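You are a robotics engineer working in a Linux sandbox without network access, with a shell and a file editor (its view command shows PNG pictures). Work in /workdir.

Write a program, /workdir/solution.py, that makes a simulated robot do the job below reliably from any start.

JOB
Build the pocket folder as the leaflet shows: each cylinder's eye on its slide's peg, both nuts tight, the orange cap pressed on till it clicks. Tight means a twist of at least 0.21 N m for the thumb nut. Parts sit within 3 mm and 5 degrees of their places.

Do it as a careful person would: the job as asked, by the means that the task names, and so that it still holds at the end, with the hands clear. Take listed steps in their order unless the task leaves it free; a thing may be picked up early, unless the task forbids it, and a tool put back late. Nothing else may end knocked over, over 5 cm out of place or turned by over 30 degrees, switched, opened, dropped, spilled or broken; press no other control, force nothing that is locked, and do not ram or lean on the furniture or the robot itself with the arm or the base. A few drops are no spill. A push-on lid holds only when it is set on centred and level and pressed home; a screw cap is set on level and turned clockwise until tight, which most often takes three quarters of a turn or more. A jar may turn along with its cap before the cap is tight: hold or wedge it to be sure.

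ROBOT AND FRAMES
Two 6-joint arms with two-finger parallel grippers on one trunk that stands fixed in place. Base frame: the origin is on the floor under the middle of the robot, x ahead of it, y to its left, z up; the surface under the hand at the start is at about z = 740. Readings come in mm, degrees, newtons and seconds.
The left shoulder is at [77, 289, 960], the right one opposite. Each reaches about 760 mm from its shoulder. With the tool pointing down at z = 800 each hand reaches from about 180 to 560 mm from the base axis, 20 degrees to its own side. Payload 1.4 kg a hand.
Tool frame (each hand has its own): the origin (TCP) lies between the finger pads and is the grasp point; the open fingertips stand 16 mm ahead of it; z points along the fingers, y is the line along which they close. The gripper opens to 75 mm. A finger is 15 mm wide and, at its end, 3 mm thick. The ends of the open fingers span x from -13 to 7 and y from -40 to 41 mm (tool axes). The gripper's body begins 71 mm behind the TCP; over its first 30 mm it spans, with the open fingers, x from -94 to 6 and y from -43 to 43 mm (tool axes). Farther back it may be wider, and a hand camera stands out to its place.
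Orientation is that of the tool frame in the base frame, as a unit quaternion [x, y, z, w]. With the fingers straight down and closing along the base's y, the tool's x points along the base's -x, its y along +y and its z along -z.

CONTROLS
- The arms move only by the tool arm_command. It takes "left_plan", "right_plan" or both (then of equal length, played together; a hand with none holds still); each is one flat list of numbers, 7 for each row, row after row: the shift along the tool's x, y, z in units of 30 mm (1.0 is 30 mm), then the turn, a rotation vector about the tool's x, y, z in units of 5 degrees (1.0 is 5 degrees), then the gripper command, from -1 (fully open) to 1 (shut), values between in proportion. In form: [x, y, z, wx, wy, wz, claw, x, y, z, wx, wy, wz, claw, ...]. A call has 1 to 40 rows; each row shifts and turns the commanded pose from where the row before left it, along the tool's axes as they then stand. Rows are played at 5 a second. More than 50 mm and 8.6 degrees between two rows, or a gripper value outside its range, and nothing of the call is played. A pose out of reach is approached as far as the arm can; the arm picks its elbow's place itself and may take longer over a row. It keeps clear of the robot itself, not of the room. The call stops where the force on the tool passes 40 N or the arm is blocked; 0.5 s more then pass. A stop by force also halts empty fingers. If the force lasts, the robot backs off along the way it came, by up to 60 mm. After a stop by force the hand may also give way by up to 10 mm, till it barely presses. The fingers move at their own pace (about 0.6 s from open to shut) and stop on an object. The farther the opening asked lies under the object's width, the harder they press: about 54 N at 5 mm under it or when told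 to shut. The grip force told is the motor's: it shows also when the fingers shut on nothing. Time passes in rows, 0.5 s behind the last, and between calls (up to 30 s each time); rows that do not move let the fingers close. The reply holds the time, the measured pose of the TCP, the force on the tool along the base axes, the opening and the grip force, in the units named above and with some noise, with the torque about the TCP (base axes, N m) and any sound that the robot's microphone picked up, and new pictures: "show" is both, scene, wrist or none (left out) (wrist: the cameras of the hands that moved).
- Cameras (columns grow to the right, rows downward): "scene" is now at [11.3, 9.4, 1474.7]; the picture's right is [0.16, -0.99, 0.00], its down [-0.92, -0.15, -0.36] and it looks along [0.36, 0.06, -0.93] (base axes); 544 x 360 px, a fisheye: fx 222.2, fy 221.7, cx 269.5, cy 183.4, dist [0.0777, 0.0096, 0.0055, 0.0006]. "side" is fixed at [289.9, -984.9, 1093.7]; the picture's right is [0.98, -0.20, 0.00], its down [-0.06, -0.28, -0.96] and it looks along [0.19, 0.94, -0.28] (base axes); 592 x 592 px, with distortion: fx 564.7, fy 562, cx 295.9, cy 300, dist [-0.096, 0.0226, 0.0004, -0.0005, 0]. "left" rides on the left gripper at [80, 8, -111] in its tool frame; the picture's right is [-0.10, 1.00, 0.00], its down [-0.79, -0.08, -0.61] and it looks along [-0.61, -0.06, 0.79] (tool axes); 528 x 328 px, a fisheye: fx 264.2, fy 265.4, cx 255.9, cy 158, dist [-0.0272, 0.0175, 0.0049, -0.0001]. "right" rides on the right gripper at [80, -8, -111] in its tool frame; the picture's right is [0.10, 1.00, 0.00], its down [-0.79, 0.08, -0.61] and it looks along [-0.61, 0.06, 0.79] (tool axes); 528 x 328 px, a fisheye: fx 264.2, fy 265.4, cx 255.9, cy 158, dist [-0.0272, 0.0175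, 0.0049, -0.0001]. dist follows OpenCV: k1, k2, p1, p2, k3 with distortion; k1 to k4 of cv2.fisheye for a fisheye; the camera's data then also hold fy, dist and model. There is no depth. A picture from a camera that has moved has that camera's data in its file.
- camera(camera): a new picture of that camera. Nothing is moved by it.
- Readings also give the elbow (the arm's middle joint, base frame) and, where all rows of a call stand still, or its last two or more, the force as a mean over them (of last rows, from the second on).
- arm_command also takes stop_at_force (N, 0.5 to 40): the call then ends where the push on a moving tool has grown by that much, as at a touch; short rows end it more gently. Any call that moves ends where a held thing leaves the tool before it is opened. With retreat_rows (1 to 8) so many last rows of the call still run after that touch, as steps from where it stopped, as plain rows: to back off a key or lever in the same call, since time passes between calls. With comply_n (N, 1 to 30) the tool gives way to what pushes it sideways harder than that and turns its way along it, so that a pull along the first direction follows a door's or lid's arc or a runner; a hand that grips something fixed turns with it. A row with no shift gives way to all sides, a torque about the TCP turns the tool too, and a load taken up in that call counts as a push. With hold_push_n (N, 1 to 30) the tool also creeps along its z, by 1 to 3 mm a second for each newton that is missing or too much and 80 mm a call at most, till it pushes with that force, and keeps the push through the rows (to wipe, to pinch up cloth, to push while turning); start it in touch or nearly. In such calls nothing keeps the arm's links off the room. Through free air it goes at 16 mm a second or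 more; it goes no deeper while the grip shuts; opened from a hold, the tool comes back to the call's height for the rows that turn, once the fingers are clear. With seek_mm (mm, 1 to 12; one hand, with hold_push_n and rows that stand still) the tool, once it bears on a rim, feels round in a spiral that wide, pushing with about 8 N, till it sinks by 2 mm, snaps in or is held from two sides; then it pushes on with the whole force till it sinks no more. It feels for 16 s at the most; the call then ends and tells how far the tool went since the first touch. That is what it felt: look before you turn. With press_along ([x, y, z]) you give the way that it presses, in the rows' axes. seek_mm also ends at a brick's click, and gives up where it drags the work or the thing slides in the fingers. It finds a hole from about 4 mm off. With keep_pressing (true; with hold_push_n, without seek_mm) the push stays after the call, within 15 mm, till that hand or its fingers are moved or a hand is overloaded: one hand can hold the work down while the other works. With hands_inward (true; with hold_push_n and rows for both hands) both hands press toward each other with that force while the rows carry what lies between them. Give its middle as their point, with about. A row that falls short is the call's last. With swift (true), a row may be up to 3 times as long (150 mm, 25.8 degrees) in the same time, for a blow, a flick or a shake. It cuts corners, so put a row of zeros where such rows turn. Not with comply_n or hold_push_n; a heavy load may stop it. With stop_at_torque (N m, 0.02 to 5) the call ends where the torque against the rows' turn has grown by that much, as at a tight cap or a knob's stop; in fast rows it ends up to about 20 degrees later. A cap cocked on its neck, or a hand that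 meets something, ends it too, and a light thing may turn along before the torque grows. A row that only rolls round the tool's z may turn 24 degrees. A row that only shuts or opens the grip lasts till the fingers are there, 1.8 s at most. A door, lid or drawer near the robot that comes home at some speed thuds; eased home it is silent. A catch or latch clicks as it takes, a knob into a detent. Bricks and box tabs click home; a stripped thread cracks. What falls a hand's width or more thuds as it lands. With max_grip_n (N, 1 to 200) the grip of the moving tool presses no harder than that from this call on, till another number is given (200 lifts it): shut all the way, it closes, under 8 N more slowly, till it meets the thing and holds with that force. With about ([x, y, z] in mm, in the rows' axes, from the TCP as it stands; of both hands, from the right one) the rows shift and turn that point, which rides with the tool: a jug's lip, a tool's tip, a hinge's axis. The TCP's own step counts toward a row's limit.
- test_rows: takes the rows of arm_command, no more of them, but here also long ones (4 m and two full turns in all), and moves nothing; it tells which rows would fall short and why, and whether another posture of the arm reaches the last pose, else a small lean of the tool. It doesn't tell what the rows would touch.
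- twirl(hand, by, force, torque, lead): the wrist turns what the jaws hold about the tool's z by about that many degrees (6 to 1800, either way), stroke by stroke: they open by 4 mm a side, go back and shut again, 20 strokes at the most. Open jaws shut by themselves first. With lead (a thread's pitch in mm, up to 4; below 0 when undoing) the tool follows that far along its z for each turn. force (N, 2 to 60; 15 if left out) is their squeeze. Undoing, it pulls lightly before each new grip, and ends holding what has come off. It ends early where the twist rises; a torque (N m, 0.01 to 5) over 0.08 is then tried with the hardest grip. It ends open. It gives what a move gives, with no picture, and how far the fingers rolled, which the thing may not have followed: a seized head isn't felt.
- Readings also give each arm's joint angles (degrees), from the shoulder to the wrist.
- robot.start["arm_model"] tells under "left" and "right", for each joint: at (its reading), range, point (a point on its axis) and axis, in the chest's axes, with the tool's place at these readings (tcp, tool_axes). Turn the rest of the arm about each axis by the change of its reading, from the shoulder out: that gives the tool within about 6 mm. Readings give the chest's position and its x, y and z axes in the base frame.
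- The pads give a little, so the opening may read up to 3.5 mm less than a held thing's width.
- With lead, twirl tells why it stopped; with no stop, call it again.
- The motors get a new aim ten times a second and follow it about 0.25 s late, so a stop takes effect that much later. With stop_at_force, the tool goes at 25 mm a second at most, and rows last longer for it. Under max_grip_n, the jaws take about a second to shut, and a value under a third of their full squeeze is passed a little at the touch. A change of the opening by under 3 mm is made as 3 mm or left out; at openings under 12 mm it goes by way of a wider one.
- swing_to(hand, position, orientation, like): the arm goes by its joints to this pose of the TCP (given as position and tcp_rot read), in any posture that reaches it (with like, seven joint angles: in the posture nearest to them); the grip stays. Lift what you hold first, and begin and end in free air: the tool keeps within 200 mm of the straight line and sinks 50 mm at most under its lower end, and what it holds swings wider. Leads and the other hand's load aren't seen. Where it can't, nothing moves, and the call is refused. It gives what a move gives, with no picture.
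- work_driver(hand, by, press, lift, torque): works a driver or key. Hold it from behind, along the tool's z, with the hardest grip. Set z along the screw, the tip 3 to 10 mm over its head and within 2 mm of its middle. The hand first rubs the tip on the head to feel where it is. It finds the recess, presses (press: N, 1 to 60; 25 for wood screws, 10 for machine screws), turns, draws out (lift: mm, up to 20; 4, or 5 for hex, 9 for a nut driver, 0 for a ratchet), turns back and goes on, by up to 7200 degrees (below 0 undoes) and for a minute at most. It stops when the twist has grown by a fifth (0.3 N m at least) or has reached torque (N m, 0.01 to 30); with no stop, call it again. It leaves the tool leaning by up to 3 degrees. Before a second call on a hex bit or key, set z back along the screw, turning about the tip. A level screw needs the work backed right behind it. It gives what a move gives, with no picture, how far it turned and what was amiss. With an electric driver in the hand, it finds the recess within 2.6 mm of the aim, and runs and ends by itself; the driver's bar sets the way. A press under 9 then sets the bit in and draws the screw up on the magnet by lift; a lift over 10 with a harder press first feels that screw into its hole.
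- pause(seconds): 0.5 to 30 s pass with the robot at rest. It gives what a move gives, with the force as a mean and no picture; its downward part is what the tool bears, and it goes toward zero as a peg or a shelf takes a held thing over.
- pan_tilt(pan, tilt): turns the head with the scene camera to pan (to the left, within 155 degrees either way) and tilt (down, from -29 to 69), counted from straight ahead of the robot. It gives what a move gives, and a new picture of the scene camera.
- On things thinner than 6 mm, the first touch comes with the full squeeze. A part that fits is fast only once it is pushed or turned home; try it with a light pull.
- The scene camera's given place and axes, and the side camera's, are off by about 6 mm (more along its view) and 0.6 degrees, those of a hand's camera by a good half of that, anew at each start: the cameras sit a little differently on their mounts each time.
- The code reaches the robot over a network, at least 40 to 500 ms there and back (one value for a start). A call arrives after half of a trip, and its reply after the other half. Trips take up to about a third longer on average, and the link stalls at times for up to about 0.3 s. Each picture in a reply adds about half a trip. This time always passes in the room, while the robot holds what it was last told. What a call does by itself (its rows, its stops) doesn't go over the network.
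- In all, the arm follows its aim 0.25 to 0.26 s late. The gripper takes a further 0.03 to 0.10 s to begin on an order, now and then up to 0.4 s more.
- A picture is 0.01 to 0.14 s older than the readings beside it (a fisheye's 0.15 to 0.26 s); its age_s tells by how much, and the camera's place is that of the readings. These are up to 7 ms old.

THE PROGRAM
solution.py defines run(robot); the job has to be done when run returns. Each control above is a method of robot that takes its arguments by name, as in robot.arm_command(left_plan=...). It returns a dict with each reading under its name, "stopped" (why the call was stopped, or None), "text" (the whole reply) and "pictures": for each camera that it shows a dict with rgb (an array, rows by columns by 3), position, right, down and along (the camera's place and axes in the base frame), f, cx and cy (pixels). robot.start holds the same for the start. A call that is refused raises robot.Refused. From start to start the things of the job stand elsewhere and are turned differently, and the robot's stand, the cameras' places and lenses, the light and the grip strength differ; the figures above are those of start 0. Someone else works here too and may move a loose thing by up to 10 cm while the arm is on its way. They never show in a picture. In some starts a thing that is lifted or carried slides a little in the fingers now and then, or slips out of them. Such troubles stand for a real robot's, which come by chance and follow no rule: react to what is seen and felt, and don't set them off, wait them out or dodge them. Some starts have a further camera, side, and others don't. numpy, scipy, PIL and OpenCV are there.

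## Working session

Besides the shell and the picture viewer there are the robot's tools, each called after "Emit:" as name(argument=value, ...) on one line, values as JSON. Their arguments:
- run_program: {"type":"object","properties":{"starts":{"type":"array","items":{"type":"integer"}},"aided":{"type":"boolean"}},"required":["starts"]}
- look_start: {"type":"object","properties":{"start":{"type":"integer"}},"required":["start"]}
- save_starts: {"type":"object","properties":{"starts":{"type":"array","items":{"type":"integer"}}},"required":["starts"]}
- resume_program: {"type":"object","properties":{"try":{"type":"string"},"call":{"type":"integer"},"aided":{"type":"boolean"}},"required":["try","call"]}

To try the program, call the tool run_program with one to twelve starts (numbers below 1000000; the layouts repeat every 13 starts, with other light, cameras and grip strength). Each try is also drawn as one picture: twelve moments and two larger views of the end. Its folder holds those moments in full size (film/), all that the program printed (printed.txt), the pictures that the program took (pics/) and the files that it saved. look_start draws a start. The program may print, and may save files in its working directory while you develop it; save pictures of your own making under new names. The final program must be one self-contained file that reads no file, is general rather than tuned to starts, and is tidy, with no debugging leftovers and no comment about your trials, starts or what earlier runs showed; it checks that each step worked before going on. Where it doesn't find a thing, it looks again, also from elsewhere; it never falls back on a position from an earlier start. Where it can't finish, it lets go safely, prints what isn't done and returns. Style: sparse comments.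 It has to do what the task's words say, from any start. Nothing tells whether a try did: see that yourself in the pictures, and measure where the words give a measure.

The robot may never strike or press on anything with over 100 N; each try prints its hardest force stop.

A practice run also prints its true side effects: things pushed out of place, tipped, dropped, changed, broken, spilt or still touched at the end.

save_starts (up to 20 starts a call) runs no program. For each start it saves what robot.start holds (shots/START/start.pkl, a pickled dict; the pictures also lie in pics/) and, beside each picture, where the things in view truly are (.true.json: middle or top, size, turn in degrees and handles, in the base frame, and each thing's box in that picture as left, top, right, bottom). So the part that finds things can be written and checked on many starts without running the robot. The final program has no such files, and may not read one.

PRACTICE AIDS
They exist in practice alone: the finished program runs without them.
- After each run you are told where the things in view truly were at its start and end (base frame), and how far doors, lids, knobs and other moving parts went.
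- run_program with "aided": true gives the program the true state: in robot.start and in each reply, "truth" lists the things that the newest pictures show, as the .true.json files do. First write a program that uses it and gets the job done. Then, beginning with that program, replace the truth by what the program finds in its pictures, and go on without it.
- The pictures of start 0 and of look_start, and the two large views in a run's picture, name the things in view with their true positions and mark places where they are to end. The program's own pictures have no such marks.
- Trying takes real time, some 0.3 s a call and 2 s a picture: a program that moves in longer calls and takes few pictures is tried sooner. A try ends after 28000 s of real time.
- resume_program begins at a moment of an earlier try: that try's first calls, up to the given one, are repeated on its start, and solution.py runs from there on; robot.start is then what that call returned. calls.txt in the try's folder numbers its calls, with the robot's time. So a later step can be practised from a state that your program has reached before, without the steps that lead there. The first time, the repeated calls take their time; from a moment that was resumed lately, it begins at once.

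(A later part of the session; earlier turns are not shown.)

```bash
cd /workdir; wc -l src/*.py; cat src/a_geo.py src/b_shape.py
```

```text
  117 src/a_geo.py
  261 src/b_shape.py
  194 src/c_view.py
  175 src/d_find.py
  276 src/e_arm.py
  219 src/f_plan.py
  667 src/g_job.py
    8 src/h_run.py
 1917 total
"""Builds the pocket folder: template, slides, cylinders, sleeves, bar, nuts and cap.

Lengths are in mm, angles in degrees; a pose is a 4 x 4 matrix in the base frame.
"""
import re
from functools import cache
from itertools import product

import cv2
import numpy as np
from scipy.linalg import block_diag
from scipy.spatial import ConvexHull
from scipy.spatial.transform import Rotation

TABLE, DECK = 740.0, 752.0
UP = np.array([0.0, 0.0, 1.0])
SIDE = {"left": 1.0, "right": -1.0}
LOW = np.array([-148.0, -88, 14, -88, 2, -118])
HIGH = np.array([173.0, 118, 175, 88, 178, 118])
FLIP = np.diag([-1.0, 1, -1, 1])
norm = np.linalg.norm
inv = np.linalg.inv


class Trouble(Exception):
    pass


# ---------------------------------------------------------------- geometry

def turn(axis, degrees):
    a = np.radians(np.asarray(degrees, float))
    i, j = (axis + 1) % 3, (axis + 2) % 3
    T = np.zeros(a.shape + (4, 4))
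    T[..., axis, axis] = T[..., 3, 3] = 1
    T[..., i, i] = T[..., j, j] = np.cos(a)
    T[..., j, i] = np.sin(a)
    T[..., i, j] = -T[..., j, i]
    return T


def shift(x=0.0, y=0.0, z=0.0):
    T = np.tile(np.eye(4), np.broadcast(x, y, z).shape + (1, 1))
    T[..., 0, 3], T[..., 1, 3], T[..., 2, 3] = x, y, z
    return T


def planar(x, y, z, yaw):
    return shift(x, y, z) @ turn(2, yaw)


def twist(v):
    v = np.asarray(v, float)
    T = shift(v[..., 0], v[..., 1], v[..., 2])
    T[..., :3, :3] = Rotation.from_rotvec(np.radians(v[..., 3:])).as_matrix()
    return T


def untwist(T):
    return np.concatenate([T[..., :3, 3], np.degrees(Rotation.from_matrix(T[..., :3, :3]).as_rotvec())], -1)


def carry(T, P):
    return P @ np.swapaxes(T[..., :3, :3], -1, -2) + T[..., None, :3, 3]


def unit(v):
    return v / (norm(v, axis=-1, keepdims=True) + 1e-12)


def bearing(v):
    return np.degrees(np.arctan2(v[..., 1], v[..., 0]))


def wrap(degrees):
    return (degrees + 180) % 360 - 180


def tilt(T):
    return np.degrees(np.arccos(np.clip(T[..., 2, 2], -1, 1)))


def pointing(heading, lean, roll=0.0):
    return turn(2, heading) @ turn(1, -np.asarray(lean, float)) @ turn(2, roll) @ FLIP


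def links(s, q):
    """Frames of the shoulder, the elbow, the fourth joint, the wrist and the tool."""
    q = np.moveaxis(q, -1, 0)
    shoulder = planar(60, 300 * s, 960, -s * q[0]) @ shift(20) @ turn(1, q[1])
    elbow = shoulder @ shift(z=264) @ turn(1, q[2] - 90)
    fourth = elbow @ shift(245, 0, 60) @ turn(1, q[3] - 90)
    wrist = fourth @ shift(z=-74) @ turn(0, s * (q[4] - 90))
    return shoulder, elbow, fourth, wrist, wrist @ turn(2, s * q[5]) @ FLIP @ shift(44, 0, 166.3)


def forward(s, q):
    return links(s, q)[4]


def inverse(s, T):
    """Joint angles for a tool pose; out of reach, the elbow's angle falls under its limit."""
    w = (T @ [-44, 0, -166.3, 1])[..., :3] - [60, 300 * s, 960]
    azimuth = bearing(w)
    A = turn(2, -azimuth) @ T @ FLIP
    pitch = np.arctan2(A[..., 0, 2], A[..., 2, 2])
    r = np.hypot(w[..., 0], w[..., 1]) - 20 + 74 * np.sin(pitch)
    z = w[..., 2] + 74 * np.cos(pitch)
    a, b = 264.0, np.hypot(245, 60)
    bend = np.arccos(np.clip((r * r + z * z - a * a - b * b) / (2 * a * b), -1, 1))
    q2 = np.arctan2(r, z) - np.arctan2(b * np.sin(bend), a + b * np.cos(bend))
    q3 = bend + np.arctan2(60, 245) - np.maximum(np.hypot(r, z) - a - b, 0) / 30
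    q5 = np.pi / 2 - s * np.arcsin(np.clip(A[..., 1, 2], -1, 1))
    q6 = s * np.arctan2(A[..., 1, 0], A[..., 1, 1])
    return np.degrees(np.stack([-s * np.radians(azimuth), q2, q3, pitch + np.pi - q2 - q3, q5, q6], -1))


# ---------------------------------------------------------------- shapes

class Shape:
    """Convex solids, with points along their edges for fitting and for clearance."""

    def __init__(self, step=3.0):
        self.step = step
        self.edges, self.rounds, self.planes, self.corners, self.paints, self.cloud = [], [], [], [], [], []

    def along(self, a, b, step):
        count = max(1, int(norm(b - a) / step))
        return a + (np.arange(count)[:, None] + 0.5) / count * (b - a)

    def edge(self, points, tangent, face, other):
        self.edges.append(np.hstack(np.broadcast_arrays(points, tangent, face, other)))

    def solid(self, corners, paint="", sharp=True):
        hull = ConvexHull(np.array(corners, float))
        self.planes.append(np.unique(hull.equations.round(4) + 0.0, axis=0))
        self.corners.append(hull.points)
        self.paints.append(paint)
        self.cloud.append(hull.points)
        for i, neighbours in enumerate(hull.neighbors):
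            for j in neighbours[neighbours > i]:
                face, other = hull.equations[[i, j], :3]
                if face @ other < 0.999:
                    a, b = hull.points[np.intersect1d(hull.simplices[i], hull.simplices[j])]
                    self.cloud.append(self.along(a, b, 2 * self.step))
                    if sharp and norm(b - a) > 4:
                        self.edge(self.along(a, b, self.step * (1 + norm(b - a) / 120)), unit(b - a), face, other)

    def prism(self, outline, z0, z1, paint="", at=np.eye(4), sharp=True):
        self.solid(carry(at, np.array([(x, y, z) for x, y in outline for z in (z0, z1)], float)), paint, sharp)

    def box(self, x0, x1, y0, y1, z0, z1, paint="", at=np.eye(4), sharp=True):
        self.prism([(x0, y0), (x1, y0), (x1, y1), (x0, y1)], z0, z1, paint, at, sharp)

    def ring(self, x, y, r, z, up=1, hole=False):
        a = np.linspace(0, 2 * np.pi, max(10, int(8 * r / self.step)), endpoint=False)
        out = np.c_[np.cos(a), np.sin(a), 0 * a]
        self.edge(out * r + [x, y, z], np.cross(UP, out), UP * up, UP * up if hole else out)

    def tube(self, a, b, r, paint=""):
        a, b = np.array(a, float), np.array(b, float)
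        axis = unit(b - a)
        self.rounds.append(np.hstack(np.broadcast_arrays(self.along(a, b, 0.7 * self.step), axis, np.full(3, float(r)))))
        across = np.cross(axis, [0, 1, 0])
        w = np.arange(12) * np.pi / 6
        rim = r * (np.outer(np.cos(w), across) + np.outer(np.sin(w), np.cross(axis, across)))
        self.solid(np.vstack([a + rim, b + rim]), paint, False)

    def pillar(self, x, y, r, z0, z1, paint=""):
        self.tube((x, y, z0), (x, y, z1), r, paint)
        self.ring(x, y, r, z1)
        self.ring(x, y, r, z0, -1)

    def bore(self, x, y, r, z0, z1):
        self.ring(x, y, r, z1, 1, True)
        self.ring(x, y, r, z0, -1, True)

    def finish(self):
        self.edges = np.vstack(self.edges + [np.zeros((0, 12))])
        self.rounds = np.vstack(self.rounds + [np.zeros((0, 9))])
        self.cloud = np.vstack(self.cloud)
        most = max(map(len, self.planes))
        self.planes = np.array([np.resize(p, (most, 4)) for p in self.planes])
        self.centres = np.array([c.mean(0) for c in self.corners])
        self.radii = np.array([norm(c - c.mean(0), axis=1).max() for c in self.corners])
        self.middle = (self.cloud.min(0) + self.cloud.max(0)) / 2
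        self.radius = norm(self.cloud - self.middle, axis=1).max()
        return self

    def contour(self, eye):
        """Points and tangents of the edges that face the eye."""
        to_eye = eye - self.edges[:, :3]
        front = np.maximum((to_eye * self.edges[:, 6:9]).sum(1), (to_eye * self.edges[:, 9:]).sum(1)) > 0
        centre, axis, r = self.rounds[:, :3], self.rounds[:, 3:6], self.rounds[:, 6:7]
        v = eye - centre
        v -= axis * (v * axis).sum(1, keepdims=True)
        k = np.minimum(r / (norm(v, axis=1, keepdims=True) + 1e-9), 1)
        aside = np.cross(axis, unit(v)) * np.sqrt(1 - k * k)
        points = [self.edges[front, :3], centre + r * (k * unit(v) + aside), centre + r * (k * unit(v) - aside)]
        return np.vstack(points), np.vstack([self.edges[front, 3:6], axis, axis])

    def hides(self, eye, points, grow):
        ray, to = unit(points - eye), self.centres - eye
        p, s = np.nonzero((to * to).sum(1) - np.maximum(ray @ to.T, 0) ** 2 < (self.radii + 2) ** 2)
        slope = np.einsum("nfk,nk->nf", self.planes[s, :, :3], points[p] - eye)
        t = (grow - self.planes @ np.r_[eye, 1])[s] / np.where(np.abs(slope) < 1e-9, 1e-9, slope)
        enter, leave = np.where(slope <= -1e-9, t, -1e9).max(1), np.where(slope > -1e-9, t, 1e9).min(1)
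        return np.isin(np.arange(len(points)), p[(enter < leave) & (enter < 1) & (leave > 0)])

    def distance(self, points, far):
        points = points[norm(points - self.middle, axis=1) < self.radius + far]
        p, s = np.nonzero(norm(points[:, None] - self.centres, axis=2) < self.radii + far)
        heights = np.einsum("nfk,nk->nf", self.planes[s, :, :3], points[p]) + self.planes[s, :, 3]
        return heights.max(1).min(initial=far)


POSTS = [planar(-56.8, 162.1, 0, 90), planar(-56.8, -162.1, 0, -90),
         planar(102.5, 74.6, 0, 25.8), planar(102.5, -74.6, 0, -25.8)]
STUDS = [(-2.7, 98.05), (-2.7, -98.05)]
STUD_TOP, PLATE_HALF = 45.6, (130.7, 184.7)
KNOB = (-104.7, -135.1)
CYLINDER_HOLE, CYLINDER_EYE, SLIDE_PEG = 24.5, -29.5, 17.9
ROUND = "sleeve", "nut", "cap"


def make_shapes():
    names = "plate", "leaflet", "template", "long slide", "short slide", "cylinder", "sleeve", "bar", "nut", "cap"
    shapes = {name: Shape(4.0 if name == "leaflet" else 2.0 if name in ROUND else 3.0) for name in names}
    s = shapes["plate"]
    s.box(-130.7, 130.7, -184.7, 184.7, -12, 0, "deck")
    label = np.array([[-120.9, 80.4, 0], [-104, 80.4, 0], [-104, 155.7, 0], [-120.9, 155.7, 0]])
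    for a, b in zip(label, np.roll(label, 1, 0)):
        s.edge(s.along(a, b, 4), unit(b - a), UP, UP)
    s.prism(label[:, :2], -1, 0, sharp=False)
    for k, (x, y) in zip((1, -1), STUDS):
        s.pillar(117.8, 170 * k, 5, 0, 3.4)
        s.pillar(-117.8, 170 * k, 5, 0, 3.4)
        s.pillar(-87.7, 38 * k, 3.8, 0, 8.3)
        s.pillar(x, y, 2.92, 0, 32.15)
        s.pillar(x, y, 2.7, 32.15, STUD_TOP)
    for post in POSTS:
        s.pillar(*post[:2, 3], 2.9, 0, 19.4)
        s.box(-79.5, -47.9, 12, 16.7, 0, 5.6, at=post)
        s.box(-79.5, -47.9, -16.7, -12, 0, 5.6, at=post)
    s.pillar(*KNOB, 5.75, 0, 9.4)
    shapes["leaflet"].solid([(x, y, z) for y in (-210, 210) for x, z in ((0, 0), (152.5, 264), (190, 0))])
    s = shapes["template"]
    s.prism([(-61.9, -68.8), (61.9, -68.8), (61.9, 38.4), (0, 68.8), (-61.9, 38.4)], 0, 2.7, "white")
    s.box(-7.5, 7.5, -40.4, 50.4, 2.7, 20, "black")
    s.bore(38, -46, 4.6, 0, 2.7)
    s.bore(-38, -46, 4.6, 0, 2.7)
    for name, half in ("long slide", 48), ("short slide", 26.9):
        s = shapes[name]
        s.box(-26.5, -8.4, -half, half, 0, 3.2, "brass")
        s.box(-15.9, 26.4, -10.75, 10.75, 0, 13.3, "brass")
        s.pillar(SLIDE_PEG, 0, 2.6, 13.3, 24.2)
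    s = shapes["cylinder"]
    s.box(-3.3, 36.4, -14.8, 14.8, 0, 25.5, "blue")
    s.bore(CYLINDER_HOLE, 0, 3.55, 0, 25.5)
    s.pillar(7.4, 0, 4.1, 25.5, 33.7)
    s.pillar(CYLINDER_EYE, 0, 7.2, 14.7, 22.7)
    s.bore(CYLINDER_EYE, 0, 3.45, 14.7, 22.7)
    s.tube((CYLINDER_EYE + 7.2, 0, 19), (-3.3, 0, 19), 2.1)
    s = shapes["bar"]
    s.box(-111.9, 111.9, -11.9, 11.9, 0, 9.4, "red")
    s.bore(98.05, 0, 3.7, 0, 9.4)
    s.bore(-98.05, 0, 3.7, 0, 9.4)
    s = shapes["sleeve"]
    s.pillar(0, 0, 9.05, 0, 21.55, "white")
    s.bore(0, 0, 3.25, 0, 21.55)
    s = shapes["nut"]
    s.pillar(0, 0, 8.2, 0, 3.85, "black")
    s.pillar(0, 0, 13.65, 3.85, 14.85, "black")
    s.bore(0, 0, 3.1, 0, 14.85)
    s = shapes["cap"]
    s.pillar(0, 0, 9.93, 0, 21.95, "orange")
    s.tube((0, 0, 22), (0, 0, 24.05), 8.05, "orange")
    s.ring(0, 0, 8.05, 24.05)
    s.ring(0, 0, 6.2, 0, -1, True)
    return {name: s.finish() for name, s in shapes.items()}


SHAPES = make_shapes()
HANDS = {}
# A finger's sections from its tip back: z, least x, inner y, outer y.
FINGER = [(16, -3, 0, 2.8), (-10.9, -30, 0.9, 7.5), (-42, -66, 3, 20.5), (-50, -95, 3, 22), (-68, -95, 3, 22)]


def hand_shape(side, opening):
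    key = side, round(opening)
    if key not in HANDS:
        s = Shape(2.5)
        for k in 1, -1:
            for pair in zip(FINGER, FINGER[1:]):
                s.solid([(x, k * (key[1] / 2 + y), z) for z, least, *ys in pair for x in (least, 7) for y in ys], "finger", False)
        s.step = 5.0
        s.box(-95, 7, -43, 43, -85, -66, "body", sharp=False)
        s.box(-95, -16, -28, 28, -190, -85, sharp=False)
        s.box(-16, 80, 8 * side - 5, 8 * side + 5, -124, -113, sharp=False)
        s.step = 2.5
        s.box(-12, 12, -13, 13, -24, 0, at=shift(80, 8 * side, -110.4) @ turn(1, -37.8), sharp=False)
        HANDS[key] = s.finish()
    return HANDS[key]


def finger_outline(opening):
    """The edges of the fingers that the hand's own camera sees against the room."""
    s = Shape(2.0)
    s.box(-1, 1, -1, 1, -200, -198, sharp=False)
    line = np.array([(-44, 2.6, -23.5), (-29, 0.95, -10), (-3, -0.15, 16), (7, 0.25, 16), (7, 2.8, 16), (7, 7.5, -10.9), (7, 20.5, -42)])
    for k in 1, -1:
        points = (line + [0, opening / 2, 0]) * [1, k, 1]
            s.edge(s.along(a, b, s.step), unit(b - a), -UP, -UP)
    return s.finish()


class Thing:
    def __init__(self, kind, pose, shape=None, quality=0.0):
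        self.kind, self.pose, self.shape = kind, pose, shape or SHAPES[kind]
        self.seat, self.quality, self.propped = None, quality, False

    @property
    def askew(self):
        return self.propped or tilt(self.pose) > 5

    @property
    def middle(self):
        return (self.pose @ np.r_[self.shape.middle, 1])[:3]

    @property
    def bottom(self):
        return carry(self.pose, self.shape.cloud)[:, 2].min()

    def at(self, pose):
        return Thing(self.kind, pose, self.shape)


# How else a part may lie after a fall: its turn, the regrasps to stand it up, and how far off it may be set down so.
TUMBLES = {"cylinder": [(turn(1, 90), 1, 20), (turn(0, 90), 1.5, 30), (turn(0, -90), 1.5, 30), (turn(1, 162), 2, 15)],
           "sleeve": [(turn(1, 90), 1, 30)],
           "nut": [(turn(1, 90), 1, 12), (turn(1, 180), 2, 30)],
           "cap": [(turn(1, 90), 1, 30), (turn(1, 180), 2, 30)]}


def rests(kind):
    return [(np.eye(4), 0, 28)] + TUMBLES.get(kind, [])


def grounded(kind, T):
    """The pose moved so that the part lies on z = 0 with its middle over the origin."""
    thing = Thing(kind, T)
    return shift(*-thing.middle[:2], -thing.bottom) @ T


def off_rest(kind, T, rest):
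    if kind == "sleeve":
        return np.abs(np.minimum(tilt(T), 180 - tilt(T)) - tilt(rest))
    return np.abs(tilt(T) - tilt(rest)) if kind in ROUND else tilt(T @ inv(rest))


def settled(kind, T):
    """The pose into which a part falls when it is let go of, and the regrasps that are then left."""
    rest, regrasps, _ = min(rests(kind), key=lambda rest: off_rest(kind, T, rest[0]))
    yaw = bearing(T[:3, 2]) if kind in ROUND else bearing((T @ inv(rest))[:3, 0])
    return grounded(kind, turn(2, yaw) @ rest), regrasps


def clearance(thing, others, far=12.0):
    least = far
    for other in others:
        if norm(thing.middle - other.middle) < thing.shape.radius + other.shape.radius + least:
            T = inv(other.pose) @ thing.pose
            least = other.shape.distance(carry(T, thing.shape.cloud), least)
            least = thing.shape.distance(carry(inv(T), other.shape.cloud), least)
    return least
```

```bash
cd /workdir; cat src/c_view.py src/d_find.py
```

```text
# ---------------------------------------------------------------- pictures

class View:
    """A fisheye picture. pose is the best estimate of the camera's place."""

    def __init__(self, picture):
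        self.data, self.rgb = picture, picture["rgb"]
        u, _, v = np.linalg.svd(np.array([picture["right"], picture["down"], picture["along"]]).T)
        self.pose = shift(*picture["position"])
        self.pose[:3, :3] = u @ v
        self.soft = cv2.GaussianBlur(self.rgb.astype(np.float32), (0, 0), 0.6)
        self.tones = self.soft @ np.array([[0.3, 0.59, 0.11], [0.6, -0.6, 0], [-0.2, -0.3, 0.5]], np.float32).T
        self.focal = np.array([picture["f"], picture["fy"]])
        self.centre = np.array([picture["cx"], picture["cy"]])
        self.grid = np.mgrid[:self.rgb.shape[1], :self.rgb.shape[0]].T.astype(float)
        self.free = norm((self.grid - self.centre) / self.focal, axis=2) < 1.07
        self.chamfers = None

    def bend(self, angle):
        return angle * np.polyval(list(self.data["dist"])[::-1] + [1], angle * angle)

    def project(self, P):
        r = np.hypot(P[..., :1], P[..., 1:2]) + 1e-9
        return P[..., :2] / r * self.bend(np.arctan2(r, P[..., 2:])) * self.focal + self.centre

    def pixels(self, points):
        return self.project(carry(inv(self.pose), points))

    def rays(self, uv):
        d = (uv - self.centre) / self.focal
        angles = np.linspace(0, 1.7, 400)
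        angle = np.interp(norm(d, axis=-1, keepdims=True), self.bend(angles), angles)
        return np.concatenate([unit(d) * np.sin(angle), np.cos(angle)], -1) @ self.pose[:3, :3].T

    def ground(self, uv, z):
        ray, eye = self.rays(uv), self.pose[:3, 3]
        return eye + ray * (z - eye[2]) / np.minimum(ray[..., 2:], -1e-3)

    def shows(self, uv):
        height, width = self.free.shape
        u, v = np.moveaxis(np.round(uv).astype(int), -1, 0)
        inside = (u > 2) & (u < width - 3) & (v > 2) & (v < height - 3)
        return inside & self.free[np.clip(v, 0, height - 1), np.clip(u, 0, width - 1)]

    def share(self, thing):
        return self.shows(self.pixels(carry(thing.pose, thing.shape.cloud))).mean()

    def silhouette(self, thing, paints=None):
        mask = np.zeros(self.free.shape, np.uint8)
        for corners, paint in zip(thing.shape.corners, thing.shape.paints):
            if paints is None or paint in paints:
                steps = np.linspace(0, 1, 5)[:, None, None, None] if len(corners) < 12 else np.zeros((1, 1, 1, 1))
                P = carry(inv(self.pose) @ thing.pose, (corners + steps * (corners[:, None] - corners)).reshape(-1, 3))
                P = P[P[:, 2] > -0.1 * norm(P, axis=1)]
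                if len(P) > 2:
                    cv2.fillConvexPoly(mask, cv2.convexHull(np.round(self.project(P) * 8).astype(np.int32)), 1, shift=3)
        return mask > 0

    def outline(self, thing, others):
        """The thing's visible edge points: own frame, pixels, normals, weights and pixel gradients."""
        T = inv(self.pose) @ thing.pose
        eye = inv(T)[:3, 3]
        P, tangent = thing.shape.contour(eye)
        keep = np.flatnonzero(self.shows(self.project(carry(T, P))))
        keep = keep[~thing.shape.hides(eye, P[keep], -0.15)]
        for other in others:
            if other is not thing and len(keep):
                A = inv(other.pose) @ thing.pose
                keep = keep[~other.shape.hides(carry(A, eye[None])[0], carry(A, P[keep]), -0.3)]
        P, tangent = P[keep], tangent[keep]
        uv = self.project(carry(T, P))
        slopes = np.stack([self.project(carry(T, P + 0.1 * e)) - uv for e in np.eye(3)], -1) * 10
        run = np.einsum("pij,pj->pi", slopes, tangent)
        return P, uv, unit(run[:, ::-1] * [1, -1]), np.minimum(norm(run, axis=1), 1.3), slopes

    def search(self, uv, normal, reach):
        """Offset along each normal of the likeliest edge, and how clear it is."""
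        steps = np.arange(-reach - 1, reach + 1.01, 0.5)
        profile = 0
        for aside in -0.8, 0, 0.8:
            Q = (uv + aside * normal[:, ::-1] * [1, -1])[:, None] + normal[:, None] * steps[:, None]
            profile = profile + cv2.remap(self.tones, Q.astype(np.float32), None, cv2.INTER_CUBIC, None, cv2.BORDER_REPLICATE) / 3
        g = norm(profile[:, 2:] - profile[:, :-2], axis=2)
        before, here, after = g[:, :-2], g[:, 1:-1], g[:, 2:]
        peak = (here >= before) & (here > after) & (here > 3)
        offset = peak * (steps[2:-2] + 0.25 * (before - after) / np.minimum(before - 2 * here + after, -1e-6))
        score = peak * np.minimum(here, 25) * np.exp(-1.1 * (offset / reach) ** 2)
        best = np.arange(len(uv)), score.argmax(1)
        return offset[best], np.minimum(here[best] / 12, 1) * peak[best]

    def chamfer(self):
        if self.chamfers is None:
            gx, gy = cv2.Sobel(self.tones, cv2.CV_32F, 1, 0) / 8, cv2.Sobel(self.tones, cv2.CV_32F, 0, 1) / 8
            a, b, c = (gx * gx).sum(2), (gx * gy).sum(2), (gy * gy).sum(2)
            angle, size = np.arctan2(2 * b, a - c) / 2, 10 * np.sqrt(a + c)
            edges = cv2.Canny((size * np.cos(angle)).astype(np.int16), (size * np.sin(angle)).astype(np.int16), 30, 50, L2gradient=True)
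            gaps = [(edges == 0) | (np.abs(np.sin(angle - k * np.pi / 8)) > 0.36) for k in range(8)]
            self.chamfers = np.array([cv2.distanceTransform(g.astype(np.uint8), cv2.DIST_L2, 3) for g in gaps])
        return self.chamfers


def motion_slopes(P, slopes):
    """Pixel shift of each point for a twist of its frame."""
    return np.concatenate([slopes, np.radians(np.cross(P[:, None], slopes))], -1)


def anneal(view, uv, normal, weight, J, cov, rng, count=500):
    """Random search for the twist that lays an outline on the picture's edges."""
    pick = rng.permutation(len(uv))[:300]
    uv, normal, weight = uv[pick], normal[pick], weight[pick]
    root = np.linalg.cholesky(cov + 1e-9 * np.eye(6))
    J = J[pick] @ root
    spread = np.sqrt((J * J).sum((1, 2)).mean())
    if spread < 1.5:
        return np.zeros(6)
    chamfers = np.where(view.free, view.chamfer(), -1)
    chamfers[:, [0, -1]] = chamfers[:, :, [0, -1]] = -1
    height, width = view.free.shape
    way = np.round(bearing(normal) / 22.5).astype(int) % 8
    Z = rng.normal(size=(3 * count, 6)) * rng.uniform(0, 1.5, (3 * count, 1))
    for level in range(9):
        Q = uv + 0.5 + (Z @ J.reshape(-1, 6).T).reshape(len(Z), -1, 2)
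        d = chamfers[way, np.clip(Q[..., 1], 0, height - 1).astype(int), np.clip(Q[..., 0], 0, width - 1).astype(int)]
        misses = np.where(d < 0, 0.6, np.minimum(d / max(min(spread / 2, 10) * 0.75 ** level, 2.5), 1))
        best = Z[np.argsort(misses @ weight / weight.sum() + 0.004 * (Z * Z).sum(1))[:count // 20]]
        scatter = 0.3 * np.cov(best.T) + np.eye(6) * (0.25 * 0.7 ** level) ** 2
        Z = np.vstack([best, best[rng.integers(len(best), size=count)] + rng.multivariate_normal(np.zeros(6), scatter, count)])
    return root @ best[0]


def frame_change(T):
    """Takes a twist in the frame T to the same motion in the frame that T is given in."""
    R = T[:3, :3]
    return np.block([[R, np.radians(np.cross(T[:3, 3], R.T).T)], [np.zeros((3, 3)), R]])


def sigmas(*values):
    return np.diag(np.square(np.array(values, float)))


def fit(view, camera_cov, fixed, loose, others=(), held=None):
    """Moves the camera and the loose things (thing: covariance) till their outlines meet the picture.

    The held thing rides with the camera. Returns the covariances and each thing's edge support.
    """
    rng = np.random.default_rng(0)
    things = list(fixed) + list(loose)
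    scene = things + [t for t in others if t not in things]
    start = [view.pose] + [inv(view.pose) @ t.pose if t is held else t.pose for t in loose]
    prior = inv(block_diag(camera_cov, *loose.values()) + 1e-8 * np.eye(6 * len(start)))
    x = np.zeros((len(start), 6))

    def trace(chosen):
        view.pose = start[0] @ twist(x[0])
        for k, t in enumerate(loose, 1):
            t.pose = (view.pose if t is held else np.eye(4)) @ start[k] @ twist(x[k])
        rows = []
        for t in chosen:
            P, uv, normal, weight, slopes = view.outline(t, scene)
            own, J = motion_slopes(P, slopes), np.zeros((len(P), 2, len(x), 6))
            if t is not held:
                J[:, :, 0] = -own @ frame_change(inv(t.pose) @ view.pose)
            if t in loose:
                J[:, :, 1 + list(loose).index(t)] = own
            rows.append((uv, normal, weight, J, np.full(len(P), things.index(t))))
        return [np.concatenate(column) for column in zip(*rows)]

    if fixed:
        for share in 1, 0.1:
            uv, normal, weight, J, _ = trace(fixed)
            if weight.sum() > 40:
                x[0] += anneal(view, uv, normal, weight, J[:, :, 0], camera_cov * share, rng)
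    for k, t in enumerate(loose, 1):
        uv, normal, weight, J, _ = trace([t])
        if weight.sum() > 6:
            x[k] += anneal(view, uv, normal, weight, J[:, :, k], loose[t], rng, 250)
    for reach in 4, 3, 2, 2:
        uv, normal, weight, J, owner = trace(things)
        if len(uv) == 0:
            return inv(prior), {t: (0.0, 0.0) for t in things}
        A = np.einsum("pi,pij->pj", normal, J.reshape(len(J), 2, -1))
        offset, clear = view.search(uv, normal, reach)
        step = np.zeros(x.size)
        for _ in range(5):
            w = 2 * clear * weight / (1 + (3 * (offset - A @ step) / reach) ** 2)
            information = A.T @ (A * w[:, None]) + prior
            step = np.linalg.solve(information, A.T @ (w * offset) - prior @ x.ravel())
        x += step.reshape(-1, 6)
    trace(things[:1])
    good = weight * (clear > 0) * (np.abs(offset - A @ step) < 1)
    seen = [weight[owner == k].sum() for k in range(len(things))]
    return inv(information), {t: (good[owner == k].sum() / (seen[k] + 2), seen[k]) for k, t in enumerate(things)}


# ---------------------------------------------------------------- finding things

FAMILIES = {"blue": ["cylinder"], "brass": ["long slide", "short slide"], "red": ["bar"], "orange": ["cap"],
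            "grey": ["template"], "black": ["nut"], "white": ["sleeve"]}
WARM = "brass", "orange", "red"
TABLE_TINT = np.array([0.9, 1.0, 0.93], np.float32)


def grown(mask, pixels):
    return cv2.dilate(mask.astype(np.uint8), np.ones((2 * pixels + 1,) * 2)) > 0


def lying_doubt(thing, mm, degrees):
    """How far off a loose part may be, in its own frame: along the ground, or every way if it may be propped up."""
    spin = 0 if thing.kind in ROUND and abs(thing.pose[2, 2]) > 0.99 else degrees
    change = frame_change(inv(thing.pose) @ shift(*thing.middle))
    return change @ sigmas(mm, mm, *np.array([mm / 2, degrees, degrees]) * thing.propped, spin) @ change.T


def level_at(plate, place):
    return DECK if (np.abs(carry(inv(plate.pose), place[None])[0, :2]) < PLATE_HALF).all() else TABLE


def find_plate(view):
    xs, ys = np.arange(200, 900, 4.0), np.arange(-700, 700, 4.0)
    uv = view.pixels(np.stack(np.broadcast_arrays(xs[:, None], ys[None], DECK), -1))
    colours, shown = cv2.remap(view.soft, uv.astype(np.float32), None, cv2.INTER_LINEAR) + 1, view.shows(uv)
    r, g, b = np.moveaxis(colours / np.median(colours[shown], axis=0), -1, 0)
    bluish = shown & (b > 1.1 * g) & (b > 1.06 * r) & (b > 0.5) & (r > 0.35)
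    u, v = np.mgrid[-60:61, -60:61] * 4.0
    best = 0.4, None
    for yaw in range(-45, 46, 3):
        a, b = np.abs(carry(turn(2, -yaw), np.stack([u, v, 0 * u], -1))[..., :2]).transpose(2, 0, 1)
        inner, outer = (a < 131) & (b < 185), (a < 151) & (b < 205)
        score = cv2.filter2D(bluish.astype(np.float32), -1, (2.0 * inner - outer) / inner.sum())
        i, j = np.unravel_index(score.argmax(), score.shape)
        if score[i, j] > best[0]:
            best = score[i, j], Thing("plate", planar(xs[i], ys[j], DECK, yaw))
    if best[1] and fit(view, sigmas(0, 0, 0, 0.5, 0.5, 0.5), [], {best[1]: sigmas(6, 6, 0, 0, 0, 2)})[1][best[1]][0] > 0.55:
        return best[1]


def find_leaflet(view, plate):
    best = 0.4, None
    for x in 170, 230:
        for y in range(-240, 241, 60):
            leaflet = Thing("leaflet", plate.pose @ shift(x, y, TABLE - DECK))
            support = fit(view, sigmas(0, 0, 0, 0.1, 0.1, 0.1), [], {leaflet: sigmas(25, 30, 0, 0, 0, 8)})[1][leaflet][0]
            if support > best[0]:
                best = support, leaflet
    return best[1]


def paint_masks(view, plate, known):
    """The pixels of each paint, those where a loose part could show, and those that are taken up."""
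    ground = view.ground(view.grid, TABLE)
    x, y = ground[..., 0], np.abs(ground[..., 1])
    free = view.free & (x > 100) & (x < 950) & (y < 800) & (norm(ground - view.pose[:3, 3], axis=2) < 800)
    free &= ~grown(view.silhouette(BODY) | view.silhouette(plate, ("",)), 1)
    taken = np.any([grown(view.silhouette(thing), 1) for thing in known] + [~free], axis=0)
    bare = ~taken & ~view.silhouette(plate) & (x < 800) & (y < 600)
    if bare.sum() < 3000:
        return {}, free, taken
    colours = cv2.GaussianBlur(view.soft, (0, 0), 0.7) / np.median(view.soft[bare], axis=0) * TABLE_TINT
    r, g, b = np.moveaxis(colours, -1, 0)
    warm, hue = (r - b > 0.16 * r) & (r > 0.93 * g) & (r > 0.3), (g - b) / np.maximum(r - b, 0.01)
    blue = (b - r > 0.3 * b) & (b > 0.3) & (b > g)
    black = (np.maximum(r, b) < 0.58) & ~warm & ~blue
    white = (np.abs(2 * g - r - b) < 0.09 * g) & (np.abs(r - b) < 0.08 * g) & ~black
    masks = {"blue": blue, "brass": warm & (hue > 0.58), "orange": warm & (hue > 0.27) & (hue < 0.58),
             "red": warm & (hue < 0.27), "black": black, "white": white, "grey": black | white}
    return masks, free, taken


def overlap(seen, blob, free):
    return (seen & blob).sum() / ((seen & free | blob).sum() + 0.25 * (seen & ~free).sum())


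def match(view, thing, paints, blob, free):
    """Slides the thing till its painted silhouette is centred on the blob; returns their overlap."""
    target = view.ground(np.argwhere(blob).mean(0)[::-1], thing.middle[2])
    thing.pose = shift(*target - thing.middle) @ thing.pose
    for _ in range(4):
        seen = view.silhouette(thing, paints)
        moments = cv2.moments((seen & free).view(np.uint8))
        if moments["m00"] == 0:
            return 0.0
        miss = target - view.ground(np.array([moments["m10"], moments["m01"]]) / moments["m00"], target[2])
        if norm(miss) < 1.5:
            break
        thing.pose = shift(*miss) @ thing.pose
    return overlap(seen, blob, free)


def gauged(view, part, scene, fallen=False):
    """The part itself, or its likeness if the edges say so: the slide of the other length, a nut or a cap the other way up."""
    others, likeness = [t for t in scene if t is not part], part
    if "slide" in part.kind:
        P, uv, normal, weight, _ = view.outline(Thing("long slide", part.pose), others)
        outer = np.abs(P[:, 1]) > 31
        if weight[outer].sum() > 10:
            offset, clear = view.search(uv[outer], normal[outer], 3)
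            share = np.average(clear * (np.abs(offset) < 1.5), weights=weight[outer])
            kind = "long slide" if share > 0.7 else "short slide" if share < 0.25 else part.kind
            likeness = part if kind == part.kind else Thing(kind, part.pose)
    elif fallen and part.kind in ("nut", "cap"):
        ways = [part.at(part.pose), part.at(part.pose @ shift(z=2 * part.shape.middle[2]) @ FLIP)]
        supports = [fit(view, np.zeros((6, 6)), [], {way: lying_doubt(way, 3, 3)}, others)[1][way] for way in ways]
        same, other = [(share - 0.5) * weight for share, weight in supports]
        dbg('  flip?', part.kind, round(tilt(part.pose)), round(same), round(other))  #D
        likeness = ways[1] if other > same + 7 else part
    likeness.quality, likeness.propped = part.quality, part.propped
    return likeness


def outlined(view, template, known):
    """The patches on the template's bright face that strange edges enclose."""
    face = ~grown(~view.silhouette(template, ("white",)), 3)
    face &= ~grown(np.any([view.silhouette(t, ("", "black", "brass") if t.kind in ("plate", "template") else None) for t in known], axis=0), 4)
    count, labels = cv2.connectedComponents(grown(face & view.free & (view.chamfer().min(0) == 0), 2).astype(np.uint8))
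    patches = np.zeros(face.shape, np.uint8)
    for k in range(1, count):
        cv2.fillConvexPoly(patches, cv2.convexHull(np.argwhere(labels == k)[:, ::-1]), 1)
    return ~grown(patches == 0, 2)


def explain(view, blob, free, kinds, paints, level, scene, fallen):
    """The part that best accounts for a blob. A fallen one may have tumbled, or lean on something."""
    def judge(thing, mm, degrees):
        support, weight = fit(view, np.zeros((6, 6)), [], {thing: lying_doubt(thing, mm, degrees)}, scene)[1][thing]
        thing.quality = support * overlap(view.silhouette(thing, paints), blob, free) * view.share(thing) * weight / (weight + 8)

    guesses = []
    for kind in kinds:
        for rest, *_ in rests(kind)[:None if fallen else 1]:
            span = 1 if kind in ROUND and abs(rest[2, 2]) > 0.9 else 180 if kind in ("bar", "sleeve") else 360
            things = [Thing(kind, planar(0, 0, level, yaw) @ grounded(kind, rest)) for yaw in range(0, span, 10)]
            overlaps = np.array([match(view, t, paints, blob, free) for t in things])
            peaks = (overlaps >= np.roll(overlaps, 1)) & (overlaps >= np.roll(overlaps, -1)) & (overlaps > (0.35 if fallen else 0.45))
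            guesses += [(overlaps[i], things[i]) for i in np.flatnonzero(peaks)]
    things = [thing for _, thing in sorted(guesses, key=lambda guess: -guess[0])[:10 if fallen else 4]]
    for thing in things:
        thing.propped = fallen and clearance(thing, scene) < 6
        for mm, degrees in ((12, 14), (5, 6), (3, 3)) if thing.propped else ((3, 5),):
            judge(thing, mm, degrees)
    if fallen: dbg('  explain', [(t.kind[:3], round(t.quality, 2), int(tilt(t.pose)), t.propped) for t in things])  #D
    return max(things, key=lambda t: t.quality, default=None)


def spot(view, plate, known, fallen):
    """The parts that the picture shows besides the known things. The fallen kinds may lie on top of these."""
    masks, anywhere, taken = paint_masks(view, plate, known)
    found = []
    for paint, kinds in FAMILIES.items() if masks else ():
        paints, fell = ("white", "black") if paint == "grey" else (paint,), bool(fallen & set(kinds))
        alike = ("",) + (WARM if paint in WARM else paints)
        free = anywhere & ~np.any([grown(view.silhouette(t, alike), 2) for t in known + found], axis=0) if fell else ~taken
        mask = masks[paint] & free
        for template in [t for t in known if t.kind == "template" and paint == "white" and fell]:
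            patches = outlined(view, template, known + [plate])
            mask, free = mask | patches, free | grown(patches, 3)
        mask = cv2.morphologyEx(mask.astype(np.uint8), cv2.MORPH_CLOSE, np.ones((3, 3)))
        count, labels, stats, centres = cv2.connectedComponentsWithStats(cv2.morphologyEx(mask, cv2.MORPH_OPEN, np.ones((2, 2))))
        for k in np.flatnonzero(stats[1:, cv2.CC_STAT_AREA] > 25) + 1:
            place, blob = view.ground(centres[k], TABLE + 8), labels == k
            area = blob.sum() * (norm(place - view.pose[:3, 3]) / view.focal[0] / SHAPES[kinds[0]].radius) ** 2
            ring = grown(blob, 6) & ~grown(blob, 3) & ~taken
            if 0.12 < area < 4.5 and np.any([mask[ring] for mask in masks.values()], axis=0).sum() <= 0.4 * ring.sum():
                thing = explain(view, blob, free, kinds, paints, level_at(plate, place), known + [plate], fell)
                if thing and thing.quality > 0.25:
                    found.append(gauged(view, thing, known, fell))
                    taken = taken | grown(view.silhouette(found[-1]), 1)
    return found
```

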